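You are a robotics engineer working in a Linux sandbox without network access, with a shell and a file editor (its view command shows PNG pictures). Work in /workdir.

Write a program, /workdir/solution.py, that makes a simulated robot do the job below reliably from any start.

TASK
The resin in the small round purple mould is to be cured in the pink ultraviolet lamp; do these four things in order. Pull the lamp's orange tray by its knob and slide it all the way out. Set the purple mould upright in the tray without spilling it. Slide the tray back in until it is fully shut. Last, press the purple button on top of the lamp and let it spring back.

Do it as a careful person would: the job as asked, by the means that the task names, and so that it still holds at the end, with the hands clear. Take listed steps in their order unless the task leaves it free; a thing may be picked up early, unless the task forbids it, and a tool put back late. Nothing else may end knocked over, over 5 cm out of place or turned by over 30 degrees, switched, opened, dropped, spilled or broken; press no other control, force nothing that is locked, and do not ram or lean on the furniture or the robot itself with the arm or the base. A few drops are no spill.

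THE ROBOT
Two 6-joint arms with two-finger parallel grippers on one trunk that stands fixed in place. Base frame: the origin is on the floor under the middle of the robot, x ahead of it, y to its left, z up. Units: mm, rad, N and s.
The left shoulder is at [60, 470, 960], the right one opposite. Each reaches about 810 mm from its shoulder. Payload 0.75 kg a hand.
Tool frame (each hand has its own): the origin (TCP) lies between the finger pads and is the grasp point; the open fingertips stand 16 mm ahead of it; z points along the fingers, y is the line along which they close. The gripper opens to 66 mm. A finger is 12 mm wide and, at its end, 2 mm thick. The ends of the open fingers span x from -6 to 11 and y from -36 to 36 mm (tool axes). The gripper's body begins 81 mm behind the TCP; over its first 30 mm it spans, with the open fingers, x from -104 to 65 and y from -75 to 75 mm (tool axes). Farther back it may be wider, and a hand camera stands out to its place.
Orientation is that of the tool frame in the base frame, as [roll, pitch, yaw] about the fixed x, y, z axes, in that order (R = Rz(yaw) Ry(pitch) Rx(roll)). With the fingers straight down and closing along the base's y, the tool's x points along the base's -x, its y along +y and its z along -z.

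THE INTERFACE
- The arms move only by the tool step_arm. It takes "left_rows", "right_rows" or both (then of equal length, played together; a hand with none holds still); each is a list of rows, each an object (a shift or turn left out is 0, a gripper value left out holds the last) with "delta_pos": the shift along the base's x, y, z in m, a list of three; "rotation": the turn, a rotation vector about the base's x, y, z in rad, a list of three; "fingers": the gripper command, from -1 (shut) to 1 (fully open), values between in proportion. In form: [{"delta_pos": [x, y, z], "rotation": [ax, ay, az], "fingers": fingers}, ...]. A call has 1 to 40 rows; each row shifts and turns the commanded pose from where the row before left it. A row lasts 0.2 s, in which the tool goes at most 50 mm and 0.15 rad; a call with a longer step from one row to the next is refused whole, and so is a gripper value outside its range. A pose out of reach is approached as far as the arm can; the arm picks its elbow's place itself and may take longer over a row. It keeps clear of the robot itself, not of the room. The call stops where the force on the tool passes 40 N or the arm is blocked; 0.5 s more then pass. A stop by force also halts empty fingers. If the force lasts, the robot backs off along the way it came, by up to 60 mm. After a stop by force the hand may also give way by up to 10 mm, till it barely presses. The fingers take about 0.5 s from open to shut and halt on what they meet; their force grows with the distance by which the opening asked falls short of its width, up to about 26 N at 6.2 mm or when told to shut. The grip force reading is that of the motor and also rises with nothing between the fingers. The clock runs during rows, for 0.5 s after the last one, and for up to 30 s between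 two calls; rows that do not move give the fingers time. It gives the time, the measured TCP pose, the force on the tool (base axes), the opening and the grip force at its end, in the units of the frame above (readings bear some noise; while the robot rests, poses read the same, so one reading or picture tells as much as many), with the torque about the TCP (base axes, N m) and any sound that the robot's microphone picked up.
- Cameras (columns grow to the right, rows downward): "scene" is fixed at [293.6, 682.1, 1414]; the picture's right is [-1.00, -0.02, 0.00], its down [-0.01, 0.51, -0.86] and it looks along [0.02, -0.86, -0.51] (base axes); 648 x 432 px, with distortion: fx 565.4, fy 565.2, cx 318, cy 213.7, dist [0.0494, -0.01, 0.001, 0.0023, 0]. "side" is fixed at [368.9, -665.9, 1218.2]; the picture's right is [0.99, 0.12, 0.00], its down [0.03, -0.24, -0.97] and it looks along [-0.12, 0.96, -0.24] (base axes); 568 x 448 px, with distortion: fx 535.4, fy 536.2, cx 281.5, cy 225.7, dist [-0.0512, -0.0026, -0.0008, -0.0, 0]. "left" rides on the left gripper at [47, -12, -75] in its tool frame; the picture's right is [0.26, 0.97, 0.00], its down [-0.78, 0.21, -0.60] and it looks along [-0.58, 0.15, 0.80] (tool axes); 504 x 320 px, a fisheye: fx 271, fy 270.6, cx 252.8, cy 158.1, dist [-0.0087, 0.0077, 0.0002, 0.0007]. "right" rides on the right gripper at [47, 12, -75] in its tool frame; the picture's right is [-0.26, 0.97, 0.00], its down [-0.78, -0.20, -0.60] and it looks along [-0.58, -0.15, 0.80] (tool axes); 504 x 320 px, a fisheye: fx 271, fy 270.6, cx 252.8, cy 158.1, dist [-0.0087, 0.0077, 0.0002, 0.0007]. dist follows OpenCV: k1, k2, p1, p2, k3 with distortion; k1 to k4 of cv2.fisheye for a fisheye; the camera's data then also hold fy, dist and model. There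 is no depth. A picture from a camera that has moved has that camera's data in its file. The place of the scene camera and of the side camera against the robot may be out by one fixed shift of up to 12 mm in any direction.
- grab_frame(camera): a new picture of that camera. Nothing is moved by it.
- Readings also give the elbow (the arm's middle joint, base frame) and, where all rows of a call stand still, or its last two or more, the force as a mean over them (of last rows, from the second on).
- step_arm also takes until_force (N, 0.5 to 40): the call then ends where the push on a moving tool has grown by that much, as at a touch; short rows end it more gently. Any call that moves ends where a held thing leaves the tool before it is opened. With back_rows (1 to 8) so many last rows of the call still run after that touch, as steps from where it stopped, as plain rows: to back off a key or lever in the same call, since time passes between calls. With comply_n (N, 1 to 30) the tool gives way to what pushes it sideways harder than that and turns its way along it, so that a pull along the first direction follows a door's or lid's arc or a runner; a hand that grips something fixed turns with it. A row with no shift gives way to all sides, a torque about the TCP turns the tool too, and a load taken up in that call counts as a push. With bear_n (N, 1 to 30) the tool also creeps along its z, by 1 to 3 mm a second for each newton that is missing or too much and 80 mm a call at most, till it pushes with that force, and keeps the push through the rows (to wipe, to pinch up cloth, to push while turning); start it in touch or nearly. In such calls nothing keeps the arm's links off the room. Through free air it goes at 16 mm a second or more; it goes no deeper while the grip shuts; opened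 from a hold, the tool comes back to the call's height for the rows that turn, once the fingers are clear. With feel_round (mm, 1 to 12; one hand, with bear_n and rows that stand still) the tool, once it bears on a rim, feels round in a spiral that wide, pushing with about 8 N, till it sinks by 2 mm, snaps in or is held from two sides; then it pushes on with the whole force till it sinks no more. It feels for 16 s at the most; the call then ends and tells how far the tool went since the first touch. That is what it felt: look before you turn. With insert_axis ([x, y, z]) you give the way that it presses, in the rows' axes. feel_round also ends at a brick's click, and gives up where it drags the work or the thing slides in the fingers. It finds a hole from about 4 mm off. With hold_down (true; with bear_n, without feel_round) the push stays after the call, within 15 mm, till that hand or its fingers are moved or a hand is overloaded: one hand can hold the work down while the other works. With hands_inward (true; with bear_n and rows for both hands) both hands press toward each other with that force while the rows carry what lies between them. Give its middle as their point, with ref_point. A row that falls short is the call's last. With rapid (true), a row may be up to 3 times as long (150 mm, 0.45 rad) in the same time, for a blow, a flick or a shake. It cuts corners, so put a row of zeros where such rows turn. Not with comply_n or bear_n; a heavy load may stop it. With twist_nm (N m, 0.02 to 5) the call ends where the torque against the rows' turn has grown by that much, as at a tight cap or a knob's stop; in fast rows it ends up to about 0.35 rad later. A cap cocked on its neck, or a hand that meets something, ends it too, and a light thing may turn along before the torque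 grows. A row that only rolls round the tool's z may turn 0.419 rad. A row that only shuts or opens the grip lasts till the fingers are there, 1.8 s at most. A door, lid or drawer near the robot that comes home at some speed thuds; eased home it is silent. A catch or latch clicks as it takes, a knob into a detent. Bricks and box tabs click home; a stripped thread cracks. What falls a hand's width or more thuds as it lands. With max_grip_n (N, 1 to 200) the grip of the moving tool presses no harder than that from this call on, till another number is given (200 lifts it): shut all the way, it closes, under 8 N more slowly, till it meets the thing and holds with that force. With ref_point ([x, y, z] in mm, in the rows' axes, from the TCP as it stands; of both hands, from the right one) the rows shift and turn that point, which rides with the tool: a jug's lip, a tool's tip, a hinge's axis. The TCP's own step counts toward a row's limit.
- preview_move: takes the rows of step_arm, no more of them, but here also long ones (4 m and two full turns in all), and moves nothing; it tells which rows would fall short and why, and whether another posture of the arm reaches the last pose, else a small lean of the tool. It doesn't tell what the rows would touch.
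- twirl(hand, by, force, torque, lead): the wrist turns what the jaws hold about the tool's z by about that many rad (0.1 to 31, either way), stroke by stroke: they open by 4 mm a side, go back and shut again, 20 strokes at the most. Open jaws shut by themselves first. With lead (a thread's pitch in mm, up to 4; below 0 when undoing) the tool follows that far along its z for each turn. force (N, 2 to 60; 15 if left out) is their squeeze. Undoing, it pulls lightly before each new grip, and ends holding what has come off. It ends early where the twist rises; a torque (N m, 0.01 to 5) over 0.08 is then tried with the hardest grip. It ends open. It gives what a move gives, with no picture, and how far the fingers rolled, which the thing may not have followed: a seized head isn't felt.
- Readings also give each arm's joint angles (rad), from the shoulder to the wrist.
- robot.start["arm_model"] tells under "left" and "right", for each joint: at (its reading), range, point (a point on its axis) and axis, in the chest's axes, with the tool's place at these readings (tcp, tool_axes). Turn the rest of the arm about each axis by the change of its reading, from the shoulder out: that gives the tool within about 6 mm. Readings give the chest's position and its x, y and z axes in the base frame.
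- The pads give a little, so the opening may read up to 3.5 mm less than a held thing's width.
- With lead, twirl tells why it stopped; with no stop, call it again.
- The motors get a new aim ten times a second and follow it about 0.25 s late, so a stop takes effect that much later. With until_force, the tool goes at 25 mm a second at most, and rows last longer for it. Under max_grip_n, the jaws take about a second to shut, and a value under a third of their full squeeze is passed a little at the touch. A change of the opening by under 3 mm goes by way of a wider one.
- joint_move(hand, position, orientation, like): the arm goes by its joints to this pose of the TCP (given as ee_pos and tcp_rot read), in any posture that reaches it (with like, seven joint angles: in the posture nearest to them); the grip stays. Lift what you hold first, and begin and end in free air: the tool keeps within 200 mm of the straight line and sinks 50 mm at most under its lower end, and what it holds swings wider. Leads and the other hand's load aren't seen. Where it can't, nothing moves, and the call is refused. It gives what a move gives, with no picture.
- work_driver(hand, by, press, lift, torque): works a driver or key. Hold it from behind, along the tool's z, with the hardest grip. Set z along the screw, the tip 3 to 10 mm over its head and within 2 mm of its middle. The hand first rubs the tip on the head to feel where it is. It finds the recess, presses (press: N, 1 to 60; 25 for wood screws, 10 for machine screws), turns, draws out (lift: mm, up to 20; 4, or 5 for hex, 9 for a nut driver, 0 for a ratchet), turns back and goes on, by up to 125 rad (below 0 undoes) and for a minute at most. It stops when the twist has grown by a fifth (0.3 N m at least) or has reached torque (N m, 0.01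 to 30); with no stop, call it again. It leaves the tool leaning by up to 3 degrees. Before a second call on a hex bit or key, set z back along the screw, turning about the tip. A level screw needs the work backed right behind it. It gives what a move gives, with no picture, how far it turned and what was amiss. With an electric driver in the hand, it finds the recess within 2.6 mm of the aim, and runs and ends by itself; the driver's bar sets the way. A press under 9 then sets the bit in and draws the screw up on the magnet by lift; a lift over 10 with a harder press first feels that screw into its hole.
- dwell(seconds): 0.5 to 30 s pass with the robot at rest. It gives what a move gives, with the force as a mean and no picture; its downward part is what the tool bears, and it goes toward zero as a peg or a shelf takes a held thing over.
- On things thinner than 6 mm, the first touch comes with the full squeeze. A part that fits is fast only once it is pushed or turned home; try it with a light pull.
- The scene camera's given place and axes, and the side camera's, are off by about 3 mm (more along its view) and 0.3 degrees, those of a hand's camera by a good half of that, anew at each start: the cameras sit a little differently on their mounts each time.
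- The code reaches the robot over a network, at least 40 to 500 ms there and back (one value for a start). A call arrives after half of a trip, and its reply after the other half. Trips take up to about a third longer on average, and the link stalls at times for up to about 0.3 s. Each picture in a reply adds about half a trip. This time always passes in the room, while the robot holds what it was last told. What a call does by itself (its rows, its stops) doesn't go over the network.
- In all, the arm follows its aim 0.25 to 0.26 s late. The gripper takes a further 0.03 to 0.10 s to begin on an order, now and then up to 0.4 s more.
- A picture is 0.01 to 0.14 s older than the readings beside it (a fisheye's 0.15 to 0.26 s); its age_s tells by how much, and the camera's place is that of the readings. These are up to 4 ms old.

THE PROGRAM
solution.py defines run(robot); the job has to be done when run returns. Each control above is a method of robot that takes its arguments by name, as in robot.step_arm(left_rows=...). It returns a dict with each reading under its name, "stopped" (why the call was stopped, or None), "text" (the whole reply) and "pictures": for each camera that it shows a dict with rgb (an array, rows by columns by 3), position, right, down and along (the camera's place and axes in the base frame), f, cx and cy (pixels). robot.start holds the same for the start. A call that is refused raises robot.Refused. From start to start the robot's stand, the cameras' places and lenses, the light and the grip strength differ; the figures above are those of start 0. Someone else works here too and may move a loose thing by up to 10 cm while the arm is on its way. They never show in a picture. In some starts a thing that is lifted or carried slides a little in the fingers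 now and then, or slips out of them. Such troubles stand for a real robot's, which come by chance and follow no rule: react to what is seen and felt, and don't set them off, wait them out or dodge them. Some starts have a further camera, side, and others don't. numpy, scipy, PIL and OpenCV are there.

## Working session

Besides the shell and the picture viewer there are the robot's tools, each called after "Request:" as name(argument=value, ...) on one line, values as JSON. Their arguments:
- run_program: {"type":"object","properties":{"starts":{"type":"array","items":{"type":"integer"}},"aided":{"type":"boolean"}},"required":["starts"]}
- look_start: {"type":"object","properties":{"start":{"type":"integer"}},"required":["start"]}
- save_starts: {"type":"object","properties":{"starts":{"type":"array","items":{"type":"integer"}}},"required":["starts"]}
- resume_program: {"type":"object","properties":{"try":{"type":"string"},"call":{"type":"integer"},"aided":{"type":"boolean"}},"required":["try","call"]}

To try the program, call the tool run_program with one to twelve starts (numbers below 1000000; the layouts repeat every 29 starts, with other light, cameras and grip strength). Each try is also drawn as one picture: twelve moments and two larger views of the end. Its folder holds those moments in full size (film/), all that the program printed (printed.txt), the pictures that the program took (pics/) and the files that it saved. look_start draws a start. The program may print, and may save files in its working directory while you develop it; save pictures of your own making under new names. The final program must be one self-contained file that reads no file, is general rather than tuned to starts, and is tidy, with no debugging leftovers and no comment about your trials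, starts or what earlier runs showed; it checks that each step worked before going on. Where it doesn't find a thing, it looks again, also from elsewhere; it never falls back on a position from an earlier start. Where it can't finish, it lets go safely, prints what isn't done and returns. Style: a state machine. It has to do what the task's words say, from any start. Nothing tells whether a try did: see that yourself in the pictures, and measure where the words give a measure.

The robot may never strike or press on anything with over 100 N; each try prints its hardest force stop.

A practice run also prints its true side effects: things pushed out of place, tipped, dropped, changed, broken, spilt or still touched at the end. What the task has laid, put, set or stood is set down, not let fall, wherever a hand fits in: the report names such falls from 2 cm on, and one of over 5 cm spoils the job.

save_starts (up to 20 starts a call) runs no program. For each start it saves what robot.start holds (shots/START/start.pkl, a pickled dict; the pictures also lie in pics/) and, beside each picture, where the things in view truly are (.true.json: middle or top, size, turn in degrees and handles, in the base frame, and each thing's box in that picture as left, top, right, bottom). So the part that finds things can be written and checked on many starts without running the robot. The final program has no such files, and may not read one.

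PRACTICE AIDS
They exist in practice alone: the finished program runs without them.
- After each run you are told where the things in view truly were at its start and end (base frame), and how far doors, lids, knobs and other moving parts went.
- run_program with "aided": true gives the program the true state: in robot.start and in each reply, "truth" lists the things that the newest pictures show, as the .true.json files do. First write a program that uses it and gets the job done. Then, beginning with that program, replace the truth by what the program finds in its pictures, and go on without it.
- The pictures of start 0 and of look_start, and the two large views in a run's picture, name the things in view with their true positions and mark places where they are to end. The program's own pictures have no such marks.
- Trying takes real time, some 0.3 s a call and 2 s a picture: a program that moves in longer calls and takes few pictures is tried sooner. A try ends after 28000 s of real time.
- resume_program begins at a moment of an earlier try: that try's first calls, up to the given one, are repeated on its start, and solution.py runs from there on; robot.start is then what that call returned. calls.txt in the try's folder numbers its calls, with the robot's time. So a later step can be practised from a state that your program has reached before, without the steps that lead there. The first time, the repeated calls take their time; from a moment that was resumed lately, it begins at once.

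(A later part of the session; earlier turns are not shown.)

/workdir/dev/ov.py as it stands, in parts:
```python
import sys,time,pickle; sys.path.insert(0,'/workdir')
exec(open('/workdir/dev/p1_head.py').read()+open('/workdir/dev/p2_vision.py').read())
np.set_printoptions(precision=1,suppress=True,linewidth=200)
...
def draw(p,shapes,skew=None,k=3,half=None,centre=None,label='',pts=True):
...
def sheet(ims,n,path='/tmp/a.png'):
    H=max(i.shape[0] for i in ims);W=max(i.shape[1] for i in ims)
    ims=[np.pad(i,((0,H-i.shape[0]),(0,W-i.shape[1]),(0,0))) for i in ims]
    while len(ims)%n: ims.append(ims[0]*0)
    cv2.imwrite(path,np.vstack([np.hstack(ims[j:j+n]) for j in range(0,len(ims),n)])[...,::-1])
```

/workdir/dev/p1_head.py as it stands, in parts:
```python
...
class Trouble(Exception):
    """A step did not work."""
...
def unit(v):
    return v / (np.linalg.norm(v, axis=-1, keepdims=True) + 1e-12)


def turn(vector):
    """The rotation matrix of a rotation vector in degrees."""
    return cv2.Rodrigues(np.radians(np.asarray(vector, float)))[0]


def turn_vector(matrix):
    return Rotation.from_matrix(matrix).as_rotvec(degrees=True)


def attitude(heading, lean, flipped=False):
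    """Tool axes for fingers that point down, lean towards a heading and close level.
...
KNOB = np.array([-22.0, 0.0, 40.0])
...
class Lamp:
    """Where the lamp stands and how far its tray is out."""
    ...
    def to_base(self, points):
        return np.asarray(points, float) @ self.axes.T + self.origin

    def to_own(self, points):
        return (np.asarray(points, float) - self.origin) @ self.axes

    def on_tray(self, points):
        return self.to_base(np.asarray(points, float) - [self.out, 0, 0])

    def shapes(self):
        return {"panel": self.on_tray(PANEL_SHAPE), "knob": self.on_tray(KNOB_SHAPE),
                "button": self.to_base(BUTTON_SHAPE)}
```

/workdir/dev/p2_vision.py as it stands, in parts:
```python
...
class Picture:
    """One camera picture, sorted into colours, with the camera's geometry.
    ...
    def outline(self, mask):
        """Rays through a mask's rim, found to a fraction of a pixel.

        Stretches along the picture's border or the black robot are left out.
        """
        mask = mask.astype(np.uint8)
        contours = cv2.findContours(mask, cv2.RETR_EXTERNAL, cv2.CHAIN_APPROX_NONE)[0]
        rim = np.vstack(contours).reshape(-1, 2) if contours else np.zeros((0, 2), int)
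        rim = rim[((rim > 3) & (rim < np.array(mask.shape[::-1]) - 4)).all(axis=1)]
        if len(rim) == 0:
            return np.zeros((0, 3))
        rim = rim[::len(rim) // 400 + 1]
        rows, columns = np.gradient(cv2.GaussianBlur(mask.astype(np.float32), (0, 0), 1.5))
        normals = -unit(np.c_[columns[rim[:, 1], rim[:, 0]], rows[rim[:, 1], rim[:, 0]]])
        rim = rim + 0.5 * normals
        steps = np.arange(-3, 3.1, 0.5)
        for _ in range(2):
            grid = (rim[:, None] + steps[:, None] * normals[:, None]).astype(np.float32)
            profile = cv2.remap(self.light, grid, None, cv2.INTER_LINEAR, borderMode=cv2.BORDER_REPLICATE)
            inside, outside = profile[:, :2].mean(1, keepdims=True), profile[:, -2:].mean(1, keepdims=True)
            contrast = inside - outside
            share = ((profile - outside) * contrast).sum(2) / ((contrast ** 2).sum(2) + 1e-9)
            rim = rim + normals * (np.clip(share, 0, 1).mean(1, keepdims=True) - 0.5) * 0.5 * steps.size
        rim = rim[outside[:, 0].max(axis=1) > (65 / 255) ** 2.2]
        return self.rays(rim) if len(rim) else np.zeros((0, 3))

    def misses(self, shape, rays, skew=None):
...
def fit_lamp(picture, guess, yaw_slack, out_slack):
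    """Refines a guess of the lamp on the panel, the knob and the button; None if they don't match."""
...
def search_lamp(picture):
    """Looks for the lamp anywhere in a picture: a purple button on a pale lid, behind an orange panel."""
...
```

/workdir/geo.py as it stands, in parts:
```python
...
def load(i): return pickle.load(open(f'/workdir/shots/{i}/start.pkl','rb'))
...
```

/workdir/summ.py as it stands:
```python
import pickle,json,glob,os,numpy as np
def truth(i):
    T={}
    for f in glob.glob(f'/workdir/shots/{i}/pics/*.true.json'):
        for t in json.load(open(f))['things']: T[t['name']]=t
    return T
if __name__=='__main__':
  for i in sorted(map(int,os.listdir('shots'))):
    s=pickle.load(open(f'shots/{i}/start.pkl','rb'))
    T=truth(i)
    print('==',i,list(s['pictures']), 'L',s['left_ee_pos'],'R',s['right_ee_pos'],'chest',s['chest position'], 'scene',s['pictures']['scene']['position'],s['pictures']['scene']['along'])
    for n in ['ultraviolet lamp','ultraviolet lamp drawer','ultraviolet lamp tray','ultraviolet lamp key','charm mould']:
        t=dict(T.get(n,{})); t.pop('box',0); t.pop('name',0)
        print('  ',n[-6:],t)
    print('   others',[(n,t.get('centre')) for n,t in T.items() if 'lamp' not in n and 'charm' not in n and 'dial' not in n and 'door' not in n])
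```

```bash
cd /workdir; cat > /tmp/t.py <<'E'
exec(open('/workdir/dev/ov.py').read())
from summ import truth
ims=[]
for i,c in [(1,'left'),(27,'left'),(8,'right'),(20,'right')]:
    s=pickle.load(open(f'/workdir/shots/{i}/start.pkl','rb')); T=truth(i)
    O=np.array(T['ultraviolet lamp']['centre'])+[-75,0,-47]
    p=Picture(s['pictures'][c],np.array(s[c+'_ee_pos']),slack=4)
    a=search_lamp(p); print(a.thing.origin-O,a.thing.yaw,a.thing.out,a.skew,a.parts)
    ims.append(draw(p,a.thing.shapes(),a.skew,4,85,a.thing.to_base([0,0,60]),str(i)))
sheet(ims,2)
E
python /tmp/t.py
```

```text
[25.5 30.8 21.3] 2.648518591733726 34.943782833014495 [-0.5 -4.8 -0. ] frozenset({'panel', 'button', 'knob'})
[23.7 12.4 32.9] 0.5957087778803702 36.58631374448685 [ 1.2 -5.2  0.2] frozenset({'panel', 'button', 'knob'})
[ 43.7 -13.9  17.4] 2.8648153199677067 42.500070358262384 [-0.7 -4.8 -1. ] frozenset({'panel', 'button'})
[  6.9 -34.6  21.6] -1.1105299398552204 29.049488524089266 [-0.5 -1.9  1.3] frozenset({'panel', 'button'})
```

View /tmp/a.png

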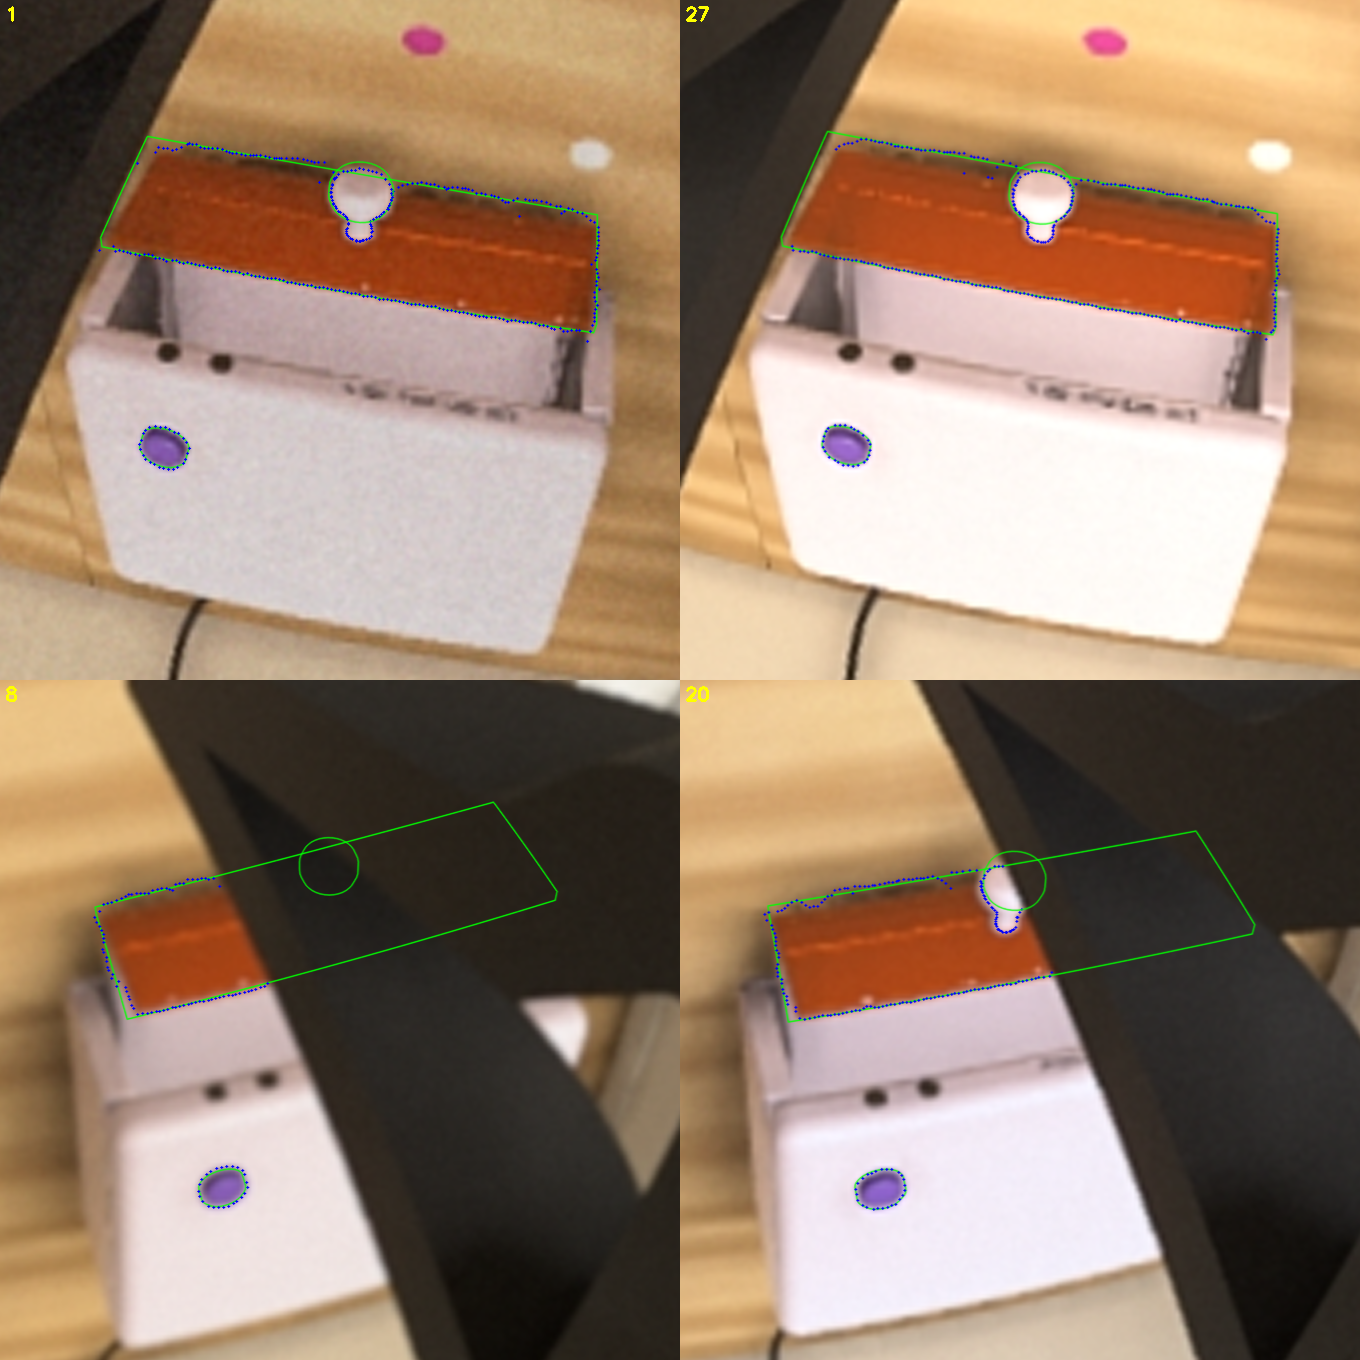

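```bash
cd /workdir; python - <<'E'
s=open('dev/p2_vision.py').read()
old=s[s.index("            inside, outside = profile[:, :2].mean(1"):s.index("        rim = rim[outside[:, 0]")]
new='''            inside, outside = profile[:, :2].mean(1, keepdims=True), profile[:, -2:].mean(1, keepdims=True)
            # Weigh by hue rather than brightness, so that a shadow's edge isn't taken for the thing's.
            contrast = inside - outside
            weights = contrast - 0.95 * unit(outside) * (contrast * unit(outside)).sum(2, keepdims=True)
            share = ((profile - outside) * weights).sum(2) / ((contrast * weights).sum(2) + 1e-9)
            rim = rim + normals * (np.clip(share, 0, 1).mean(1, keepdims=True) - 0.5) * 0.5 * steps.size
'''
open('dev/p2_vision.py','w').write(s.replace(old,new))
E
python /tmp/t.py
cat > /tmp/t2.py <<'E'
exec(open('/workdir/dev/ov.py').read())
L=pickle.load(open('/workdir/runs/004_start0/log.pkl','rb'))
ims=[]
for i,out,O in [(3,30,[465,120,860]),(5,30,[465,120,860]),(9,30,[465,120,860]),(13,30,[465,120,860]),(35,110,[457,120,860]),(37,110,[457,120,860]),(39,110,[457,120,860]),(41,110,[457,120,860]),(43,110,[457,120,860]),(48,110,[457,120,860]),(50,110,[457,120,860]),(52,110,[457,120,860]),(56,110,[457,120,860]),(59,110,[457,120,860])]:
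    c=L[i][0].split(':')[1]; r=[x[1] for x in L[:i] if 'left_ee_pos' in x[1]][-1]
    p=Picture(L[i][1]['pictures'][c],np.array(r[c+'_ee_pos']),slack=4)
    a=fit_lamp(p,Lamp(np.array(O,float),0,out),1,3)
    if not a: print(i,None); continue
    print(i,c,a.thing.origin-O,np.array([a.thing.yaw,a.thing.out-out]),a.skew,set(a.parts),a.thing.on_tray(KNOB)-Lamp(np.array(O,float),0,out).on_tray(KNOB))
    if i in(3,5,9,13,37,56): ims.append(draw(p,a.thing.shapes(),a.skew,2,label=str(i)))
sheet(ims,2,'/tmp/b.png')
E
python /tmp/t2.py
```

```text
[13.1 28.8  2.7] 4.703188070053908 31.656198297558486 [-2.3 -0.5  0.7] frozenset({'panel', 'button', 'knob'})
[7.3 8.9 9.3] 2.1288597151162483 31.148511755441742 [-0.3  0.1  0.2] frozenset({'panel', 'button', 'knob'})
[54.  -4.7 -5.4] 1.5493651753486646 44.45289858882642 [ 0.6 -2.1 -0.8] frozenset({'panel', 'button'})
[  7.4 -28.2   4. ] -4.850320438330764 27.819472333110188 [2.  1.5 0.7] frozenset({'panel', 'button', 'knob'})
3 left [-3.2 -3.5 -0.7] [0.1 0.4] [ 2.  -0.9  0.1] {'panel', 'knob', 'button'} [-3.6 -3.5 -0.7]
5 left [-2.8 -3.3 -1.4] [0.  0.9] [ 2.2 -0.7 -0. ] {'panel', 'knob', 'button'} [-3.7 -3.3 -1.4]
9 left [-2.9 -3.  -0.6] [0.  0.8] [ 2.3 -0.3 -0.1] {'panel', 'knob', 'button'} [-3.7 -3.1 -0.6]
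13 left [-3.7 -3.  -0.6] [ 0.1 -0.6] [ 2.4 -0.7 -0.1] {'panel', 'knob', 'button'} [-3.1 -3.1 -0.6]
35 left [-5.6  1.3 -1.2] [-0.   0.1] [ 2.2 -0.7  0.5] {'panel', 'knob', 'button'} [-5.7  1.4 -1.2]
37 left [-5.   1.9 -0.8] [0.  0.5] [ 2.1 -1.   0.9] {'panel', 'knob', 'button'} [-5.5  1.8 -0.8]
39 left [ 0.6 -0.  -0. ] [0.  1.2] [ 2.5 -0.5  0.2] {'panel', 'knob', 'button'} [-0.6 -0.  -0. ]
41 left [ 0.5 -1.9 -2.2] [0.  0.7] [ 1.6  0.3 -0.1] {'panel', 'button'} [-0.2 -2.  -2.2]
43 left [-0.3 -1.7  1.5] [ 0.1 -0.3] [ 1.8  0.4 -0.2] {'panel', 'button'} [-0.1 -1.8  1.5]
48 right [-0.6  3.7  2.7] [-0.1  0.2] [-1.7 -2.4  1.3] {'panel', 'button'} [-0.8  3.9  2.7]
50 right [ -0.1 -10.   -1. ] [-0.1  0. ] [ 0.5 -2.2  1.9] {'panel'} [-0.1 -9.8 -1. ]
52 None
56 right [-9.7  1.8  4.5] [-0.1  0.1] [-1.1 -0.8  1.1] {'panel'} [-9.8  2.1  4.5]
59 right [4.2 5.2 2.3] [ 0. -0.] [-1.  -4.1 -0.1] {'panel', 'knob'} [4.3 5.2 2.3]
```

View /tmp/b.png

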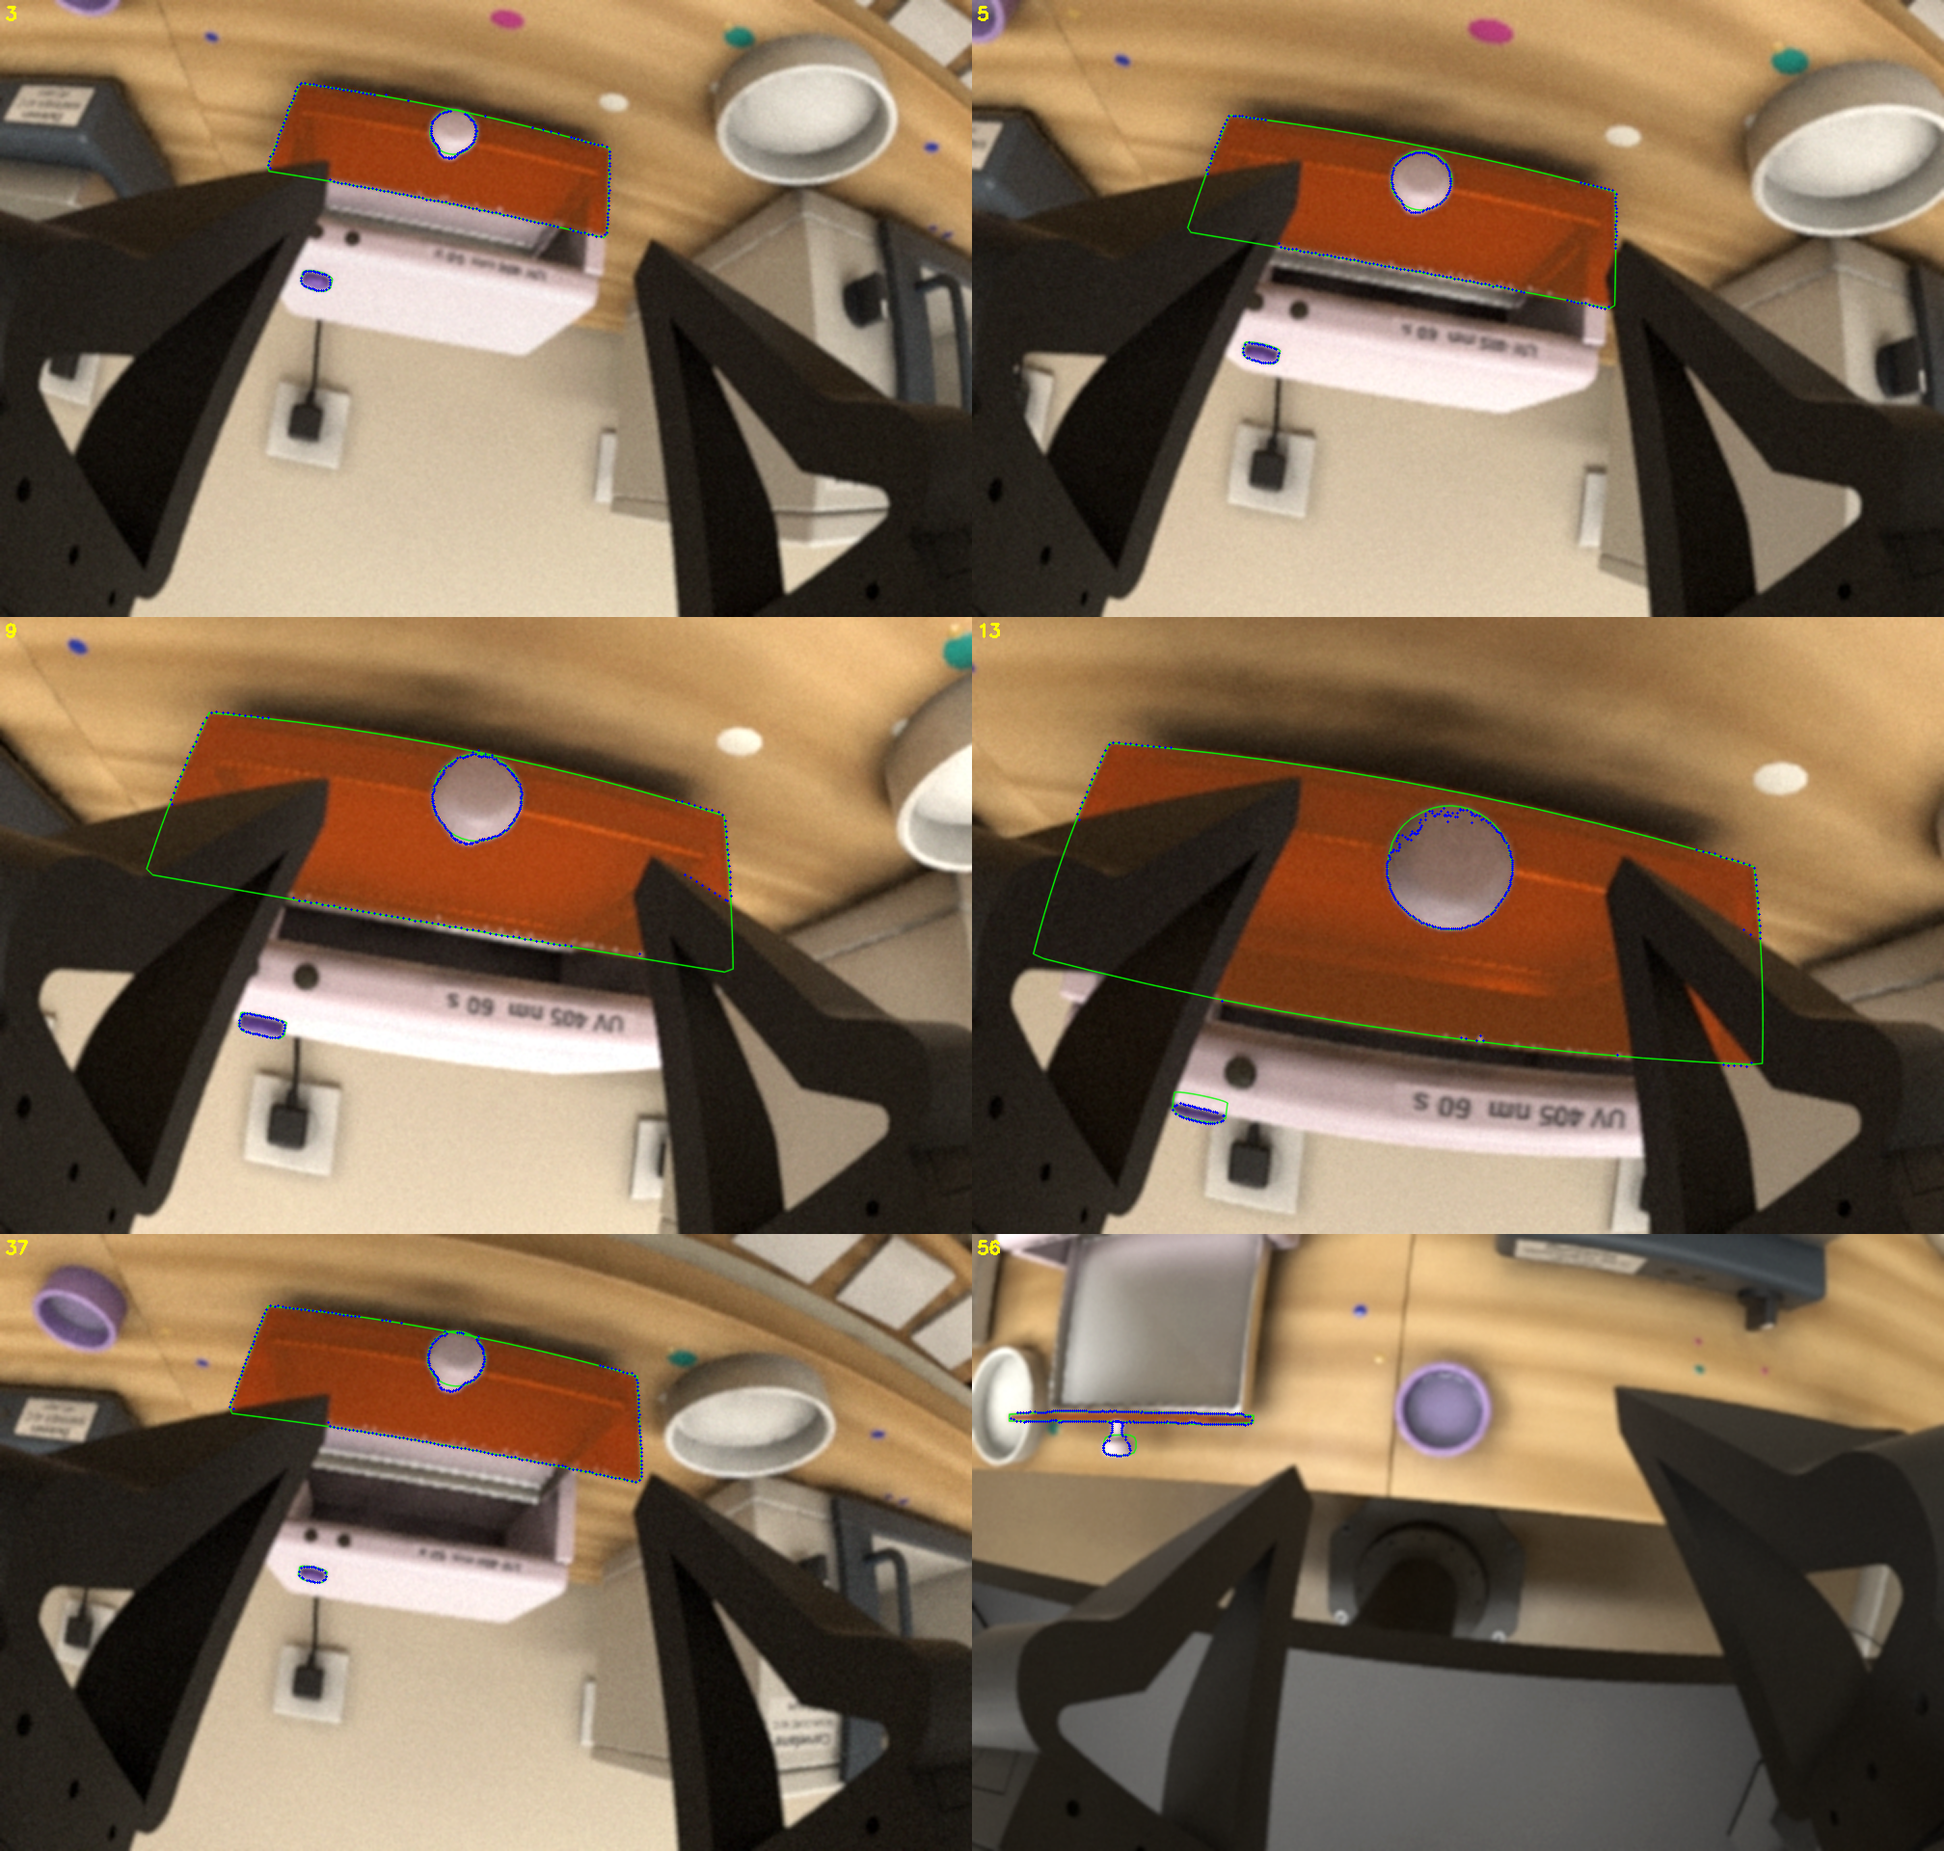

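```bash
cd /workdir; df -h . | tail -1; sed -n 10,34p runs/004_start0/printed.txt | cut -c1-200; python dev/kin.py; ls runs/004_start0 runs/004_start0/pics | head -30; head -5 runs/004_start0/calls.txt | cut -c1-250
```

```text
/dev/vda        252G  1.7G   80G   2% /
16 go left t 15.8 p [408.4 117.9 904.3] err [-4.6  3.2 -1.2] rot [ 0.1  0.1 -0.6] F [-5.7, 10.8, -0.3] w 20.4 17.5 None []
19 go left t 17.8 p [403.7 118.  904. ] err [ 0.7  3.3 -1.5] rot [ 0.3 -0.3 -0.5] F [9.4, -11.7, 4.4] w 20.4 17.5 None []
20 go left t 19.3 p [394.5 117.9 904. ] err [ 1.5  3.2 -1.5] rot [ 0.1 -0.4 -0.6] F [8.6, -9.4, 2.6] w 20.4 17.9 None []
21 go left t 20.8 p [385.  117.8 903.8] err [ 2.   3.1 -1.7] rot [ 0.1 -0.3 -0.7] F [8.3, -10.2, 3.1] w 20.4 17.9 None []
22 go left t 22.3 p [375.3 118.  903.7] err [ 2.3  3.3 -1.8] rot [ 0.1 -0.3 -0.7] F [7.4, -9.1, 2.3] w 20.4 17.5 None []
23 go left t 23.9 p [364.  118.1 901.8] err [ 1.   3.4 -3.7] rot [ 0.2 -0.2 -0.5] F [7.8, -8.6, 1.0] w 20.4 17.5 None []
24 go left t 25.4 p [353.7 118.2 900.8] err [ 0.7  3.5 -4.7] rot [ 0.4 -0.1 -0.3] F [7.5, -9.9, 1.0] w 20.4 17.5 None []
25 go left t 26.9 p [344.4 118.2 900.3] err [ 1.4  3.5 -5.2] rot [ 0.4 -0.1 -0.3] F [7.2, -9.4, -0.4] w 20.4 17.6 None []
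26 go left t 28.4 p [334.1 118.4 899.7] err [ 1.1  3.7 -5.8] rot [ 0.6 -0.  -0.3] F [6.7, -9.5, 0.4] w 20.4 18.1 None []
27 go left t 30.0 p [326.2 118.3 900.5] err [ 3.2  3.6 -5. ] rot [ 0.5 -0.3 -0.4] F [10.1, -12.1, 0.0] w 20.4 17.4 None []
28 go left t 31.5 p [318.9 119.6 901.6] err [ 5.9  4.9 -3.9] rot [ 0.7 -0.6 -0.3] F [13.0, -11.4, 0.8] w 20.4 17.3 None []
32 go left t 33.3 p [318.8 120.  901.7] err [-2.2  5.3 -3.8] rot [ 0.7 -0.3 -0.4] F [-0.4, -0.3, 0.4] w 20.4 17.6 None []
33 go left t 35.0 p [318.4 119.8 901.6] err [-2.6  5.1 -3.9] rot [ 0.6 -0.1 -0.3] F [-0.6, 2.1, -3.0] w 66.0 0.0 None []
34 go left t 36.1 p [290.2 118.8 923.9] err [ -0.8   4.1 -11.6] rot [ 1.3  0.1 -0.2] F [1.5, -2.3, -7.6] w 66.0 0.1 None []
36 go left t 37.7 p [239.5 124.5 988.7] err [ -0.5   4.5 -11.3] rot [ 1.5 -0.3 -0.3] F [-0.4, 0.3, -7.6] w 66.0 0.1 None []
38 go left t 39.6 p [ 297.9  122.9 1050.2] err [-2.1  2.9  0.2] rot [-0.1 -0.7 -0.2] F [-6.5, 13.4, -7.7] w 66.0 0.1 None []
40 go left t 41.2 p [ 357.9  122.4 1020.4] err [-2.1  2.4  0.4] rot [-0.  -0.7  0.3] F [-12.8, 14.0, -7.7] w 66.0 0.0 None []
42 go left t 43.9 p [ 328.8  199.5 1022.6] err [-1.2 -0.5 -7.4] rot [0.4 1.6 0.1] F [10.2, -10.7, 4.5] w 66.0 0.0 None []
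44 go left t 46.3 p [ 280.1  278.3 1093.3] err [ 0.1 -1.7 -6.7] rot [ 0.6  0.8 -0.5] F [-0.1, -1.2, -7.9] w 66.0 0.1 None []
47 go right t 49.4 p [ 339.4   -7.2 1022.4] err [-0.6 -7.2  2.4] rot [-0.   1.1 -0. ] F [-8.0, -16.1, -4.0] w 66.0 0.0 None []
49 go right t 50.9 p [375.3  15.7 991.2] err [-4.7 -4.3  1.2] rot [0.2 1.  0.3] F [-12.8, -16.6, -3.7] w 66.0 0.0 None []
51 go right t 52.6 p [396.3 -20.6 949.3] err [ -3.7  -0.6 -10.7] rot [-1.1  2.3  0.4] F [11.8, 12.4, 1.2] w 66.0 0.0 None []
53 go right t 55.8 p [ 328.3 -100.4 1066.6] err [ -1.7  -0.4 -13.4] rot [-1.1  1.5  0.6] F [2.1, 0.5, -8.7] w 66.0 0.0 None []
54 go right t 59.4 p [ 327.3 -101.8 1076.9] err [-2.7 -1.8 -3.1] rot [-1.   2.2  0.1] F [-1.9, -2.4, -2.9] w 66.0 0.0 None []
55 go right t 62.7 p [ 327.7 -103.4 1082.9] err [-2.3 -3.4  2.9] rot [-1.7  1.  -0.9] F [-1.5, -5.0, -0.8] w 66.0 0.0 None []
1 r --+0-- [ 0.1  -1.02  0.8  -0.24 -0.64  0.08] 0.4
2 l +++--+ [-0.08  1.06 -0.45  0.12 -0.03 -0.04] 0.3
4 l -++--+ [-0.28  1.12 -0.8   0.33  0.05 -0.16] 0.4
6 l -+---- [-0.29  1.29 -2.    0.43  0.24 -0.6 ] 0.5
7 l -+-00- [-0.22  1.09 -1.86  0.6   0.75 -0.54] 0.9
10 l -+0--+ [-0.14  1.19 -1.28  0.26  0.28 -0.08] 1.0
11 l 0+-000 [-0.2   1.06 -1.84  0.55  0.38 -0.51] 0.3
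12 l 00-00- [-0.19  0.92 -1.84  0.82  0.79 -0.85] 0.5
16 l 00-++- [-0.17  0.86 -1.62  0.28  0.75 -0.14] 0.7
19 l +-+-0+ [ 0.25  0.29 -0.93  0.78  0.72 -0.1 ] 0.4
27 l +-+-++ [ 0.5  -0.33 -0.8   1.07  0.87 -0.29] 0.5
28 l +-+-++ [ 0.78 -0.31 -0.7   1.36  0.68 -0.15] 0.2
32 l 000+0- [-0.2   0.28 -1.46  1.01  0.32 -0.72] 0.2
34 l +-0++- [-0.04 -0.98 -1.13  0.75  0.61 -0.65] 0.6
36 l +--++- [-0.17 -0.61 -1.66  0.75  0.62 -0.66] 0.5
38 l -+-++- [-0.32  1.02 -1.42  0.6   0.8  -0.24] 0.4
40 l -+-++- [-0.17  1.2  -1.77  0.46  1.14 -0.35] 0.7
42 l --+--- [ 0.26 -0.98 -0.14 -0.87 -0.3   0.29] 0.4
44 l ----++ [-0.2  -0.76 -0.54 -0.06  0.3   0.29] 0.3
47 r ++---- [ 0.74  1.06 -0.97 -1.3  -0.58  0.9 ] 0.5
49 r -+-+0- [ 0.23  1.11 -1.58 -1.19 -0.07  0.65] 0.6
51 r -+++-- [ 0.09 -1.41  0.58 -0.69 -1.68 -0.1 ] 0.3
53 r +-+-++ [ 0.24 -0.76 -1.09 -0.97  0.34  0.8 ] 0.5
54 r -0-++- [ 0.47 -0.65  0.87 -1.72 -1.95  1.09] 0.4
55 r +0--+- [-0.14 -0.65  1.8  -0.02 -3.26 -0.1 ] 0.7
58 r ++--+- [  -0.14  103.77 -207.11   -3.24   96.73  -30.42] 0.7
runs/004_start0:
calls.txt
film
film.png
log.pkl
pics
printed.txt
solution.py

runs/004_start0/pics:
000_left.json
000_left.png
000_right.json
000_right.png
000_scene.json
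000_scene.png
000_side.json
000_side.png
003_left.json
003_left.png
006_left.json
006_left.png
010_left.json
010_left.png
015_left.json
015_left.png
016_side.json
016_side.png
017_scene.json
017_scene.png
1 1.9 s step_arm
2 3.9 s step_arm
3 4.0 s grab_frame
4 5.5 s step_arm
5 5.7 s grab_frame
```

```bash
cd /workdir; cat > dev/p3_arm.py <<'E'
# ----------------------------------------------------------------------- arm

ROW_TIME = 0.2
FULL_OPENING = 66.0


class Arm:
    """One arm, with its readings and what its own camera has measured."""

    def __init__(self, robot, name):
        self.robot, self.name = robot, name
        self.side = 1 if name == "left" else -1
        model = robot.start["arm_model"][name]
        joints = np.array(model["point"], float)
        self.shoulder = joints[1] @ np.array(robot.start["chest axes"]) + robot.start["chest position"]
        self.span = np.linalg.norm(joints[3] - joints[1]) + np.linalg.norm(joints[5] - joints[3])
        self.hand_length = np.linalg.norm(model["tcp"] - joints[5])
        self.skew, self.slack = np.zeros(3), 4.0
        self.flipped = False
        self.read(robot.start)

    def read(self, reply):
        self.position = np.array(reply[self.name + "_ee_pos"], float)
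        self.read_axes = Rotation.from_euler("xyz", reply[self.name + "_tcp_rot"]).as_matrix()
        self.width = reply[self.name + "_grip_width"]

    @property
    def axes(self):
        return turn(self.skew) @ self.read_axes

    def spare_reach(self, position, axes):
        """How much farther the wrist could go from the shoulder without the arm locking straight."""
        return self.span - 8 - np.linalg.norm(position - self.hand_length * axes[:, 2] - self.shoulder)

    def look(self):
        shot = self.robot.grab_frame(camera=self.name)["pictures"][self.name]
        return Picture(shot, self.position, self.skew, self.slack)

    def play(self, rows, **options):
        reply = self.robot.step_arm(**{self.name + "_rows": rows}, **options)
        self.read(reply)
        return reply

    def step(self, shift, rotation=np.zeros(3), speed=200, **options):
        """One move with a soft start and end, relative to the last command."""
        seconds = max(np.linalg.norm(shift) / speed, np.linalg.norm(rotation) / 40)
        count = min(int(np.pi / 2 * seconds / ROW_TIME) + 1, 39)
        shares = np.diff(1 - np.cos(np.linspace(0, np.pi, count + 1))) / 2
        rows = [{"delta_pos": (share * shift / 1000).tolist(), "rotation": np.radians(share * rotation).tolist()}
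                for share in [*shares, 0]]
        return self.play(rows, **options)

    def go(self, position, axes, speed=200, within=np.inf):
        """Moves through free air, then makes up for the joints' lag until the hand is near enough."""
        for _ in range(8):
            reply = self.step(position - self.position, turn_vector(axes @ self.axes.T), speed)
            if reply["stopped"]:
                raise Trouble(f"the {self.name} arm was stopped: {reply['stopped']}")
            if np.linalg.norm(position - self.position) < within:
                break

    def glide(self, position, axes, speed, within):
        """Follows a straight line closely, in short stretches."""
        start, start_axes = self.position, self.axes
        rotation = turn_vector(axes @ start_axes.T)
        count = int(max(np.linalg.norm(position - start) / 22, np.linalg.norm(rotation) / 12)) + 1
        for share in np.linspace(0, 1, count + 1)[1:]:
            self.go(start + share * (position - start), turn(share * rotation) @ start_axes, speed,
                    within if share == 1 else 5)

    def flip(self, flipped):
        """Rolls the hand half a turn, the way that its wrist has room for."""
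        if flipped != self.flipped:
            roll = self.read_axes[:, 2] * self.side * (np.pi if flipped else -np.pi)
            self.play([{"rotation": (roll / 22).tolist()}] * 22)
            self.flipped = flipped

    def grip(self, opening, force=200):
        """Sets the fingers and returns the width at which they came to rest."""
        self.play([{"fingers": 2 * opening / FULL_OPENING - 1}] + [{"delta_pos": [0, 0, 0]}] * 4, max_grip_n=force)
        return self.width


E
cat > dev/p4_plan.py <<'E'
# ------------------------------------------------------------------ planning

GRASP_POINT = np.array([0.0, 0.0, 8.0])
GRASP_HEIGHT = 13.0
RELEASE_OPENING = 62.0
SKIM = 12.0
OVER_LIP = TRAY_LIP + 12
GATE = 166.0
RAMP_END = 122.0
ENOUGH_ROOM = 4.0


def edges(corners):
    """Points along the lines between a body's corners."""
    shares = np.linspace(0, 1, 9)[:, None]
    return np.vstack([a + shares * (b - a) for a, b in itertools.combinations(corners, 2)])


def gripper_points():
    """Points all over the gripper that holds the mould, in tool axes."""
    inner = RELEASE_OPENING / 2
    sections = [box([-width, width], [inner, inner + thickness], [z])
                for z, width, thickness in ((16, 7, 2), (-38, 25, 26), (-50, 28, 26), (-77, 20, 26))]
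    finger = np.vstack([edges(np.vstack(pair)) for pair in zip(sections, sections[1:])])
    rail = box([-21, 21], [-75, 75], [-77, -100])
    camera = box([35, 65], [-26, 26], [-68, -95])
    mount = box([-104, -55], [-22, 22], [-92, -135])
    return np.unique(np.vstack([finger, finger * [1, -1, 1], edges(rail), edges(camera), edges(mount)]), axis=0)


GRIPPER = gripper_points()


def clearance(lamp, points):
    """The least distance of points from the lamp; below zero inside it."""
    out = lamp.out
    boxes = np.array([[[0, -100, 0], [150, 100, 95]],
                      [BUTTON - [9, 9, 7], BUTTON + [9, 9, 0]],
                      [[-out - 6, -86, 14], [-out - 1.5, 86, 68]],
                      [[-out - 28, -11, 29], [-out - 6, 11, 51]],
                      [[-out, -83, 14], [0, -TRAY_HALF_WIDTH, TRAY_LIP]],
                      [[-out, TRAY_HALF_WIDTH, 14], [0, 83, TRAY_LIP]]])
    own = lamp.to_own(points)[:, None]
    gaps = np.maximum(boxes[:, 0] - own, own - boxes[:, 1])
    return (np.linalg.norm(np.maximum(gaps, 0), axis=2) + np.minimum(gaps.max(axis=2), 0)).min()


def grasp_position(foot, axes):
    return foot + GRASP_HEIGHT * UP - axes @ GRASP_POINT


def over_tray(own, out, margin=0.0):
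    """Whether a point in the lamp's frame lies over the tray's floor."""
    return abs(own[1]) < TRAY_HALF_WIDTH - margin and margin - out < own[0] < 128 - out - margin


@dataclass(frozen=True)
class Carry:
    """A way to carry the mould: the hand keeps its lean and may turn about the vertical.

    Headings and the goal, which is a place for the mould's foot, are in the lamp's frame.
    """
    arm: Arm
    lean: float
    first_heading: float
    last_heading: float
    goal: np.ndarray

    def axes(self, lamp, heading):
        return attitude(lamp.yaw + heading, self.lean, flipped=True)

    def route(self, lamp, start):
        """Places of the mould's foot with the hand's headings: low over the bench, in over the tray's side."""
        side = np.sign(start[1])
        x, y, _ = self.goal
        route = [(start + SKIM * UP, self.first_heading)]
        if over_tray(self.goal, lamp.out) and not over_tray(start, lamp.out):
            if abs(start[1]) < GATE:
                route.append(([start[0], side * GATE, SKIM], self.first_heading))
            route += [(place, self.last_heading) for place in
                      ([x, side * GATE, SKIM], [x, side * RAMP_END, OVER_LIP], [x, y, OVER_LIP])]
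        else:
            route.append((self.goal + SKIM * UP, self.last_heading))
        return [(np.array(place, float), heading) for place, heading in route]

    def room(self, lamp, stations):
        """The least margin, to the lamp or to the end of the arm's reach, at these stations."""
        room = np.inf
        for place, heading in stations:
            axes = self.axes(lamp, heading)
            position = grasp_position(lamp.to_base(place), axes)
            offset = position - self.arm.shoulder
            # A flipped wrist has roll to spare only while the hand heads outward of its arm.
            if self.arm.side * (lamp.yaw + heading - np.degrees(np.arctan2(offset[1], offset[0]))) < 12:
                return -np.inf
            room = min(room, self.arm.spare_reach(position, axes), clearance(lamp, position + GRIPPER @ axes.T))
        return room

    def route_room(self, lamp, start):
        stations = [(start, self.first_heading), *self.route(lamp, start), (self.goal, self.last_heading)]
        halves = [((a + b) / 2, (g + h) / 2) for (a, g), (b, h) in zip(stations, stations[1:])]
        return self.room(lamp, stations + halves)


def plan_carry(arms, lamp, start, goals):
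    """The carry to one of the goals that leaves most room, and that room."""
    def merit(carry, room):
        return min(room, 12) - 0.02 * (abs(carry.first_heading) + abs(carry.last_heading) + carry.lean)

    options = []
    for arm, lean in itertools.product(arms, range(10, 41, 5)):
        endings = [Carry(arm, lean, heading, heading, goal) for heading in range(-20, 21, 10) for goal in goals]
        ending = max(endings, key=lambda c: merit(c, c.room(lamp, [(c.goal, c.last_heading),
                                                                   (c.goal + 25 * UP, c.last_heading)])))
        for heading in range(-60, 61, 15):
            carry = replace(ending, first_heading=heading)
            options.append((carry, carry.route_room(lamp, start)))
    return max(options, key=lambda option: merit(*option))


def tray_goals(side):
    return [np.array([x, side * y, TRAY_FLOOR]) for x in range(-68, -40, 3) for y in (15, 34)]


def bench_goals(side):
    return [np.array([-100.0, side * GATE, 0.0])]


def plan_touch(arms, lamp, point, leans, headings):
    """The arm and tool axes that reach a point with the least lean that leaves reach to spare."""
    options = [(arm, attitude(lamp.yaw + heading, lean)) for lean in leans for heading in headings for arm in arms]
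    return max(options, key=lambda option: min(option[0].spare_reach(point, option[1]), 20))


E
cat > /tmp/t3.py <<'E'
import time
exec(''.join(open(f'/workdir/dev/{p}.py').read() for p in('p1_head','p2_vision','p3_arm','p4_plan')))
import pickle
class R: start=pickle.load(open('/workdir/shots/0/start.pkl','rb'))
arms=[Arm(R,'left'),Arm(R,'right')]
print(len(GRIPPER))
for name,O in[('A',(465,120)),('C',(515,70)),('B',(515,20))]:
    lamp=Lamp(np.array([*O,860.]),0,110)
    for d in [(0,0),(0,-100),(0,70),(60,-60),(60,40),(-30,-90)]:
        t=time.time(); c,room=plan_carry(arms,lamp,np.array([-110+d[0],-200+d[1],0.]),tray_goals(-1))
        print(name,d,c.arm.name,c.lean,c.first_heading,c.last_heading,c.goal,round(room,1),round(time.time()-t,2))
    a,ax=plan_touch(arms,lamp,lamp.to_base(BUTTON)+[-5,0,25],range(10,46,5),(0,-20,20,-40,40)); print(a.name,ax[:,2])
E
python /tmp/t3.py
```

```text
1601
A (0, 0) left 30 -15 0 [-44. -15.  16.] 11.9 4.7
A (0, -100) left 40 -45 0 [-41. -15.  16.] 1.2 4.53
A (0, 70) left 40 15 0 [-41. -15.  16.] 3.6 4.58
A (60, -60) left 40 -45 0 [-41. -15.  16.] 5.9 3.74
A (60, 40) left 30 -15 0 [-44. -15.  16.] 11.9 3.99
A (-30, -90) left 40 -45 0 [-41. -15.  16.] 5.9 3.71
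left [ 0.3213938  -0.11697778 -0.93969262]
C (0, 0) right 30 0 10 [-44. -34.  16.] 4.4 3.6
C (0, -100) right 30 0 10 [-44. -34.  16.] 4.4 3.64
C (0, 70) right 30 30 10 [-44. -34.  16.] 4.4 4.54
C (60, -60) right 30 0 10 [-44. -34.  16.] 4.4 4.24
C (60, 40) right 30 0 10 [-44. -34.  16.] 4.4 4.51
C (-30, -90) right 30 0 10 [-44. -34.  16.] 4.4 3.94
left [ 0.49240388 -0.41317591 -0.76604444]
B (0, 0) right 30 0 0 [-44. -15.  16.] 13.3 3.59
B (0, -100) right 30 0 0 [-44. -15.  16.] 13.3 4.51
B (0, 70) right 35 30 0 [-41. -15.  16.] 9.9 4.88
B (60, -60) right 30 0 0 [-44. -15.  16.] 13.3 4.2
B (60, 40) right 30 -15 0 [-44. -15.  16.] 13.3 4.67
B (-30, -90) right 30 0 0 [-44. -15.  16.] 13.3 4.25
right [ 0.53898554  0.19617469 -0.81915204]
```

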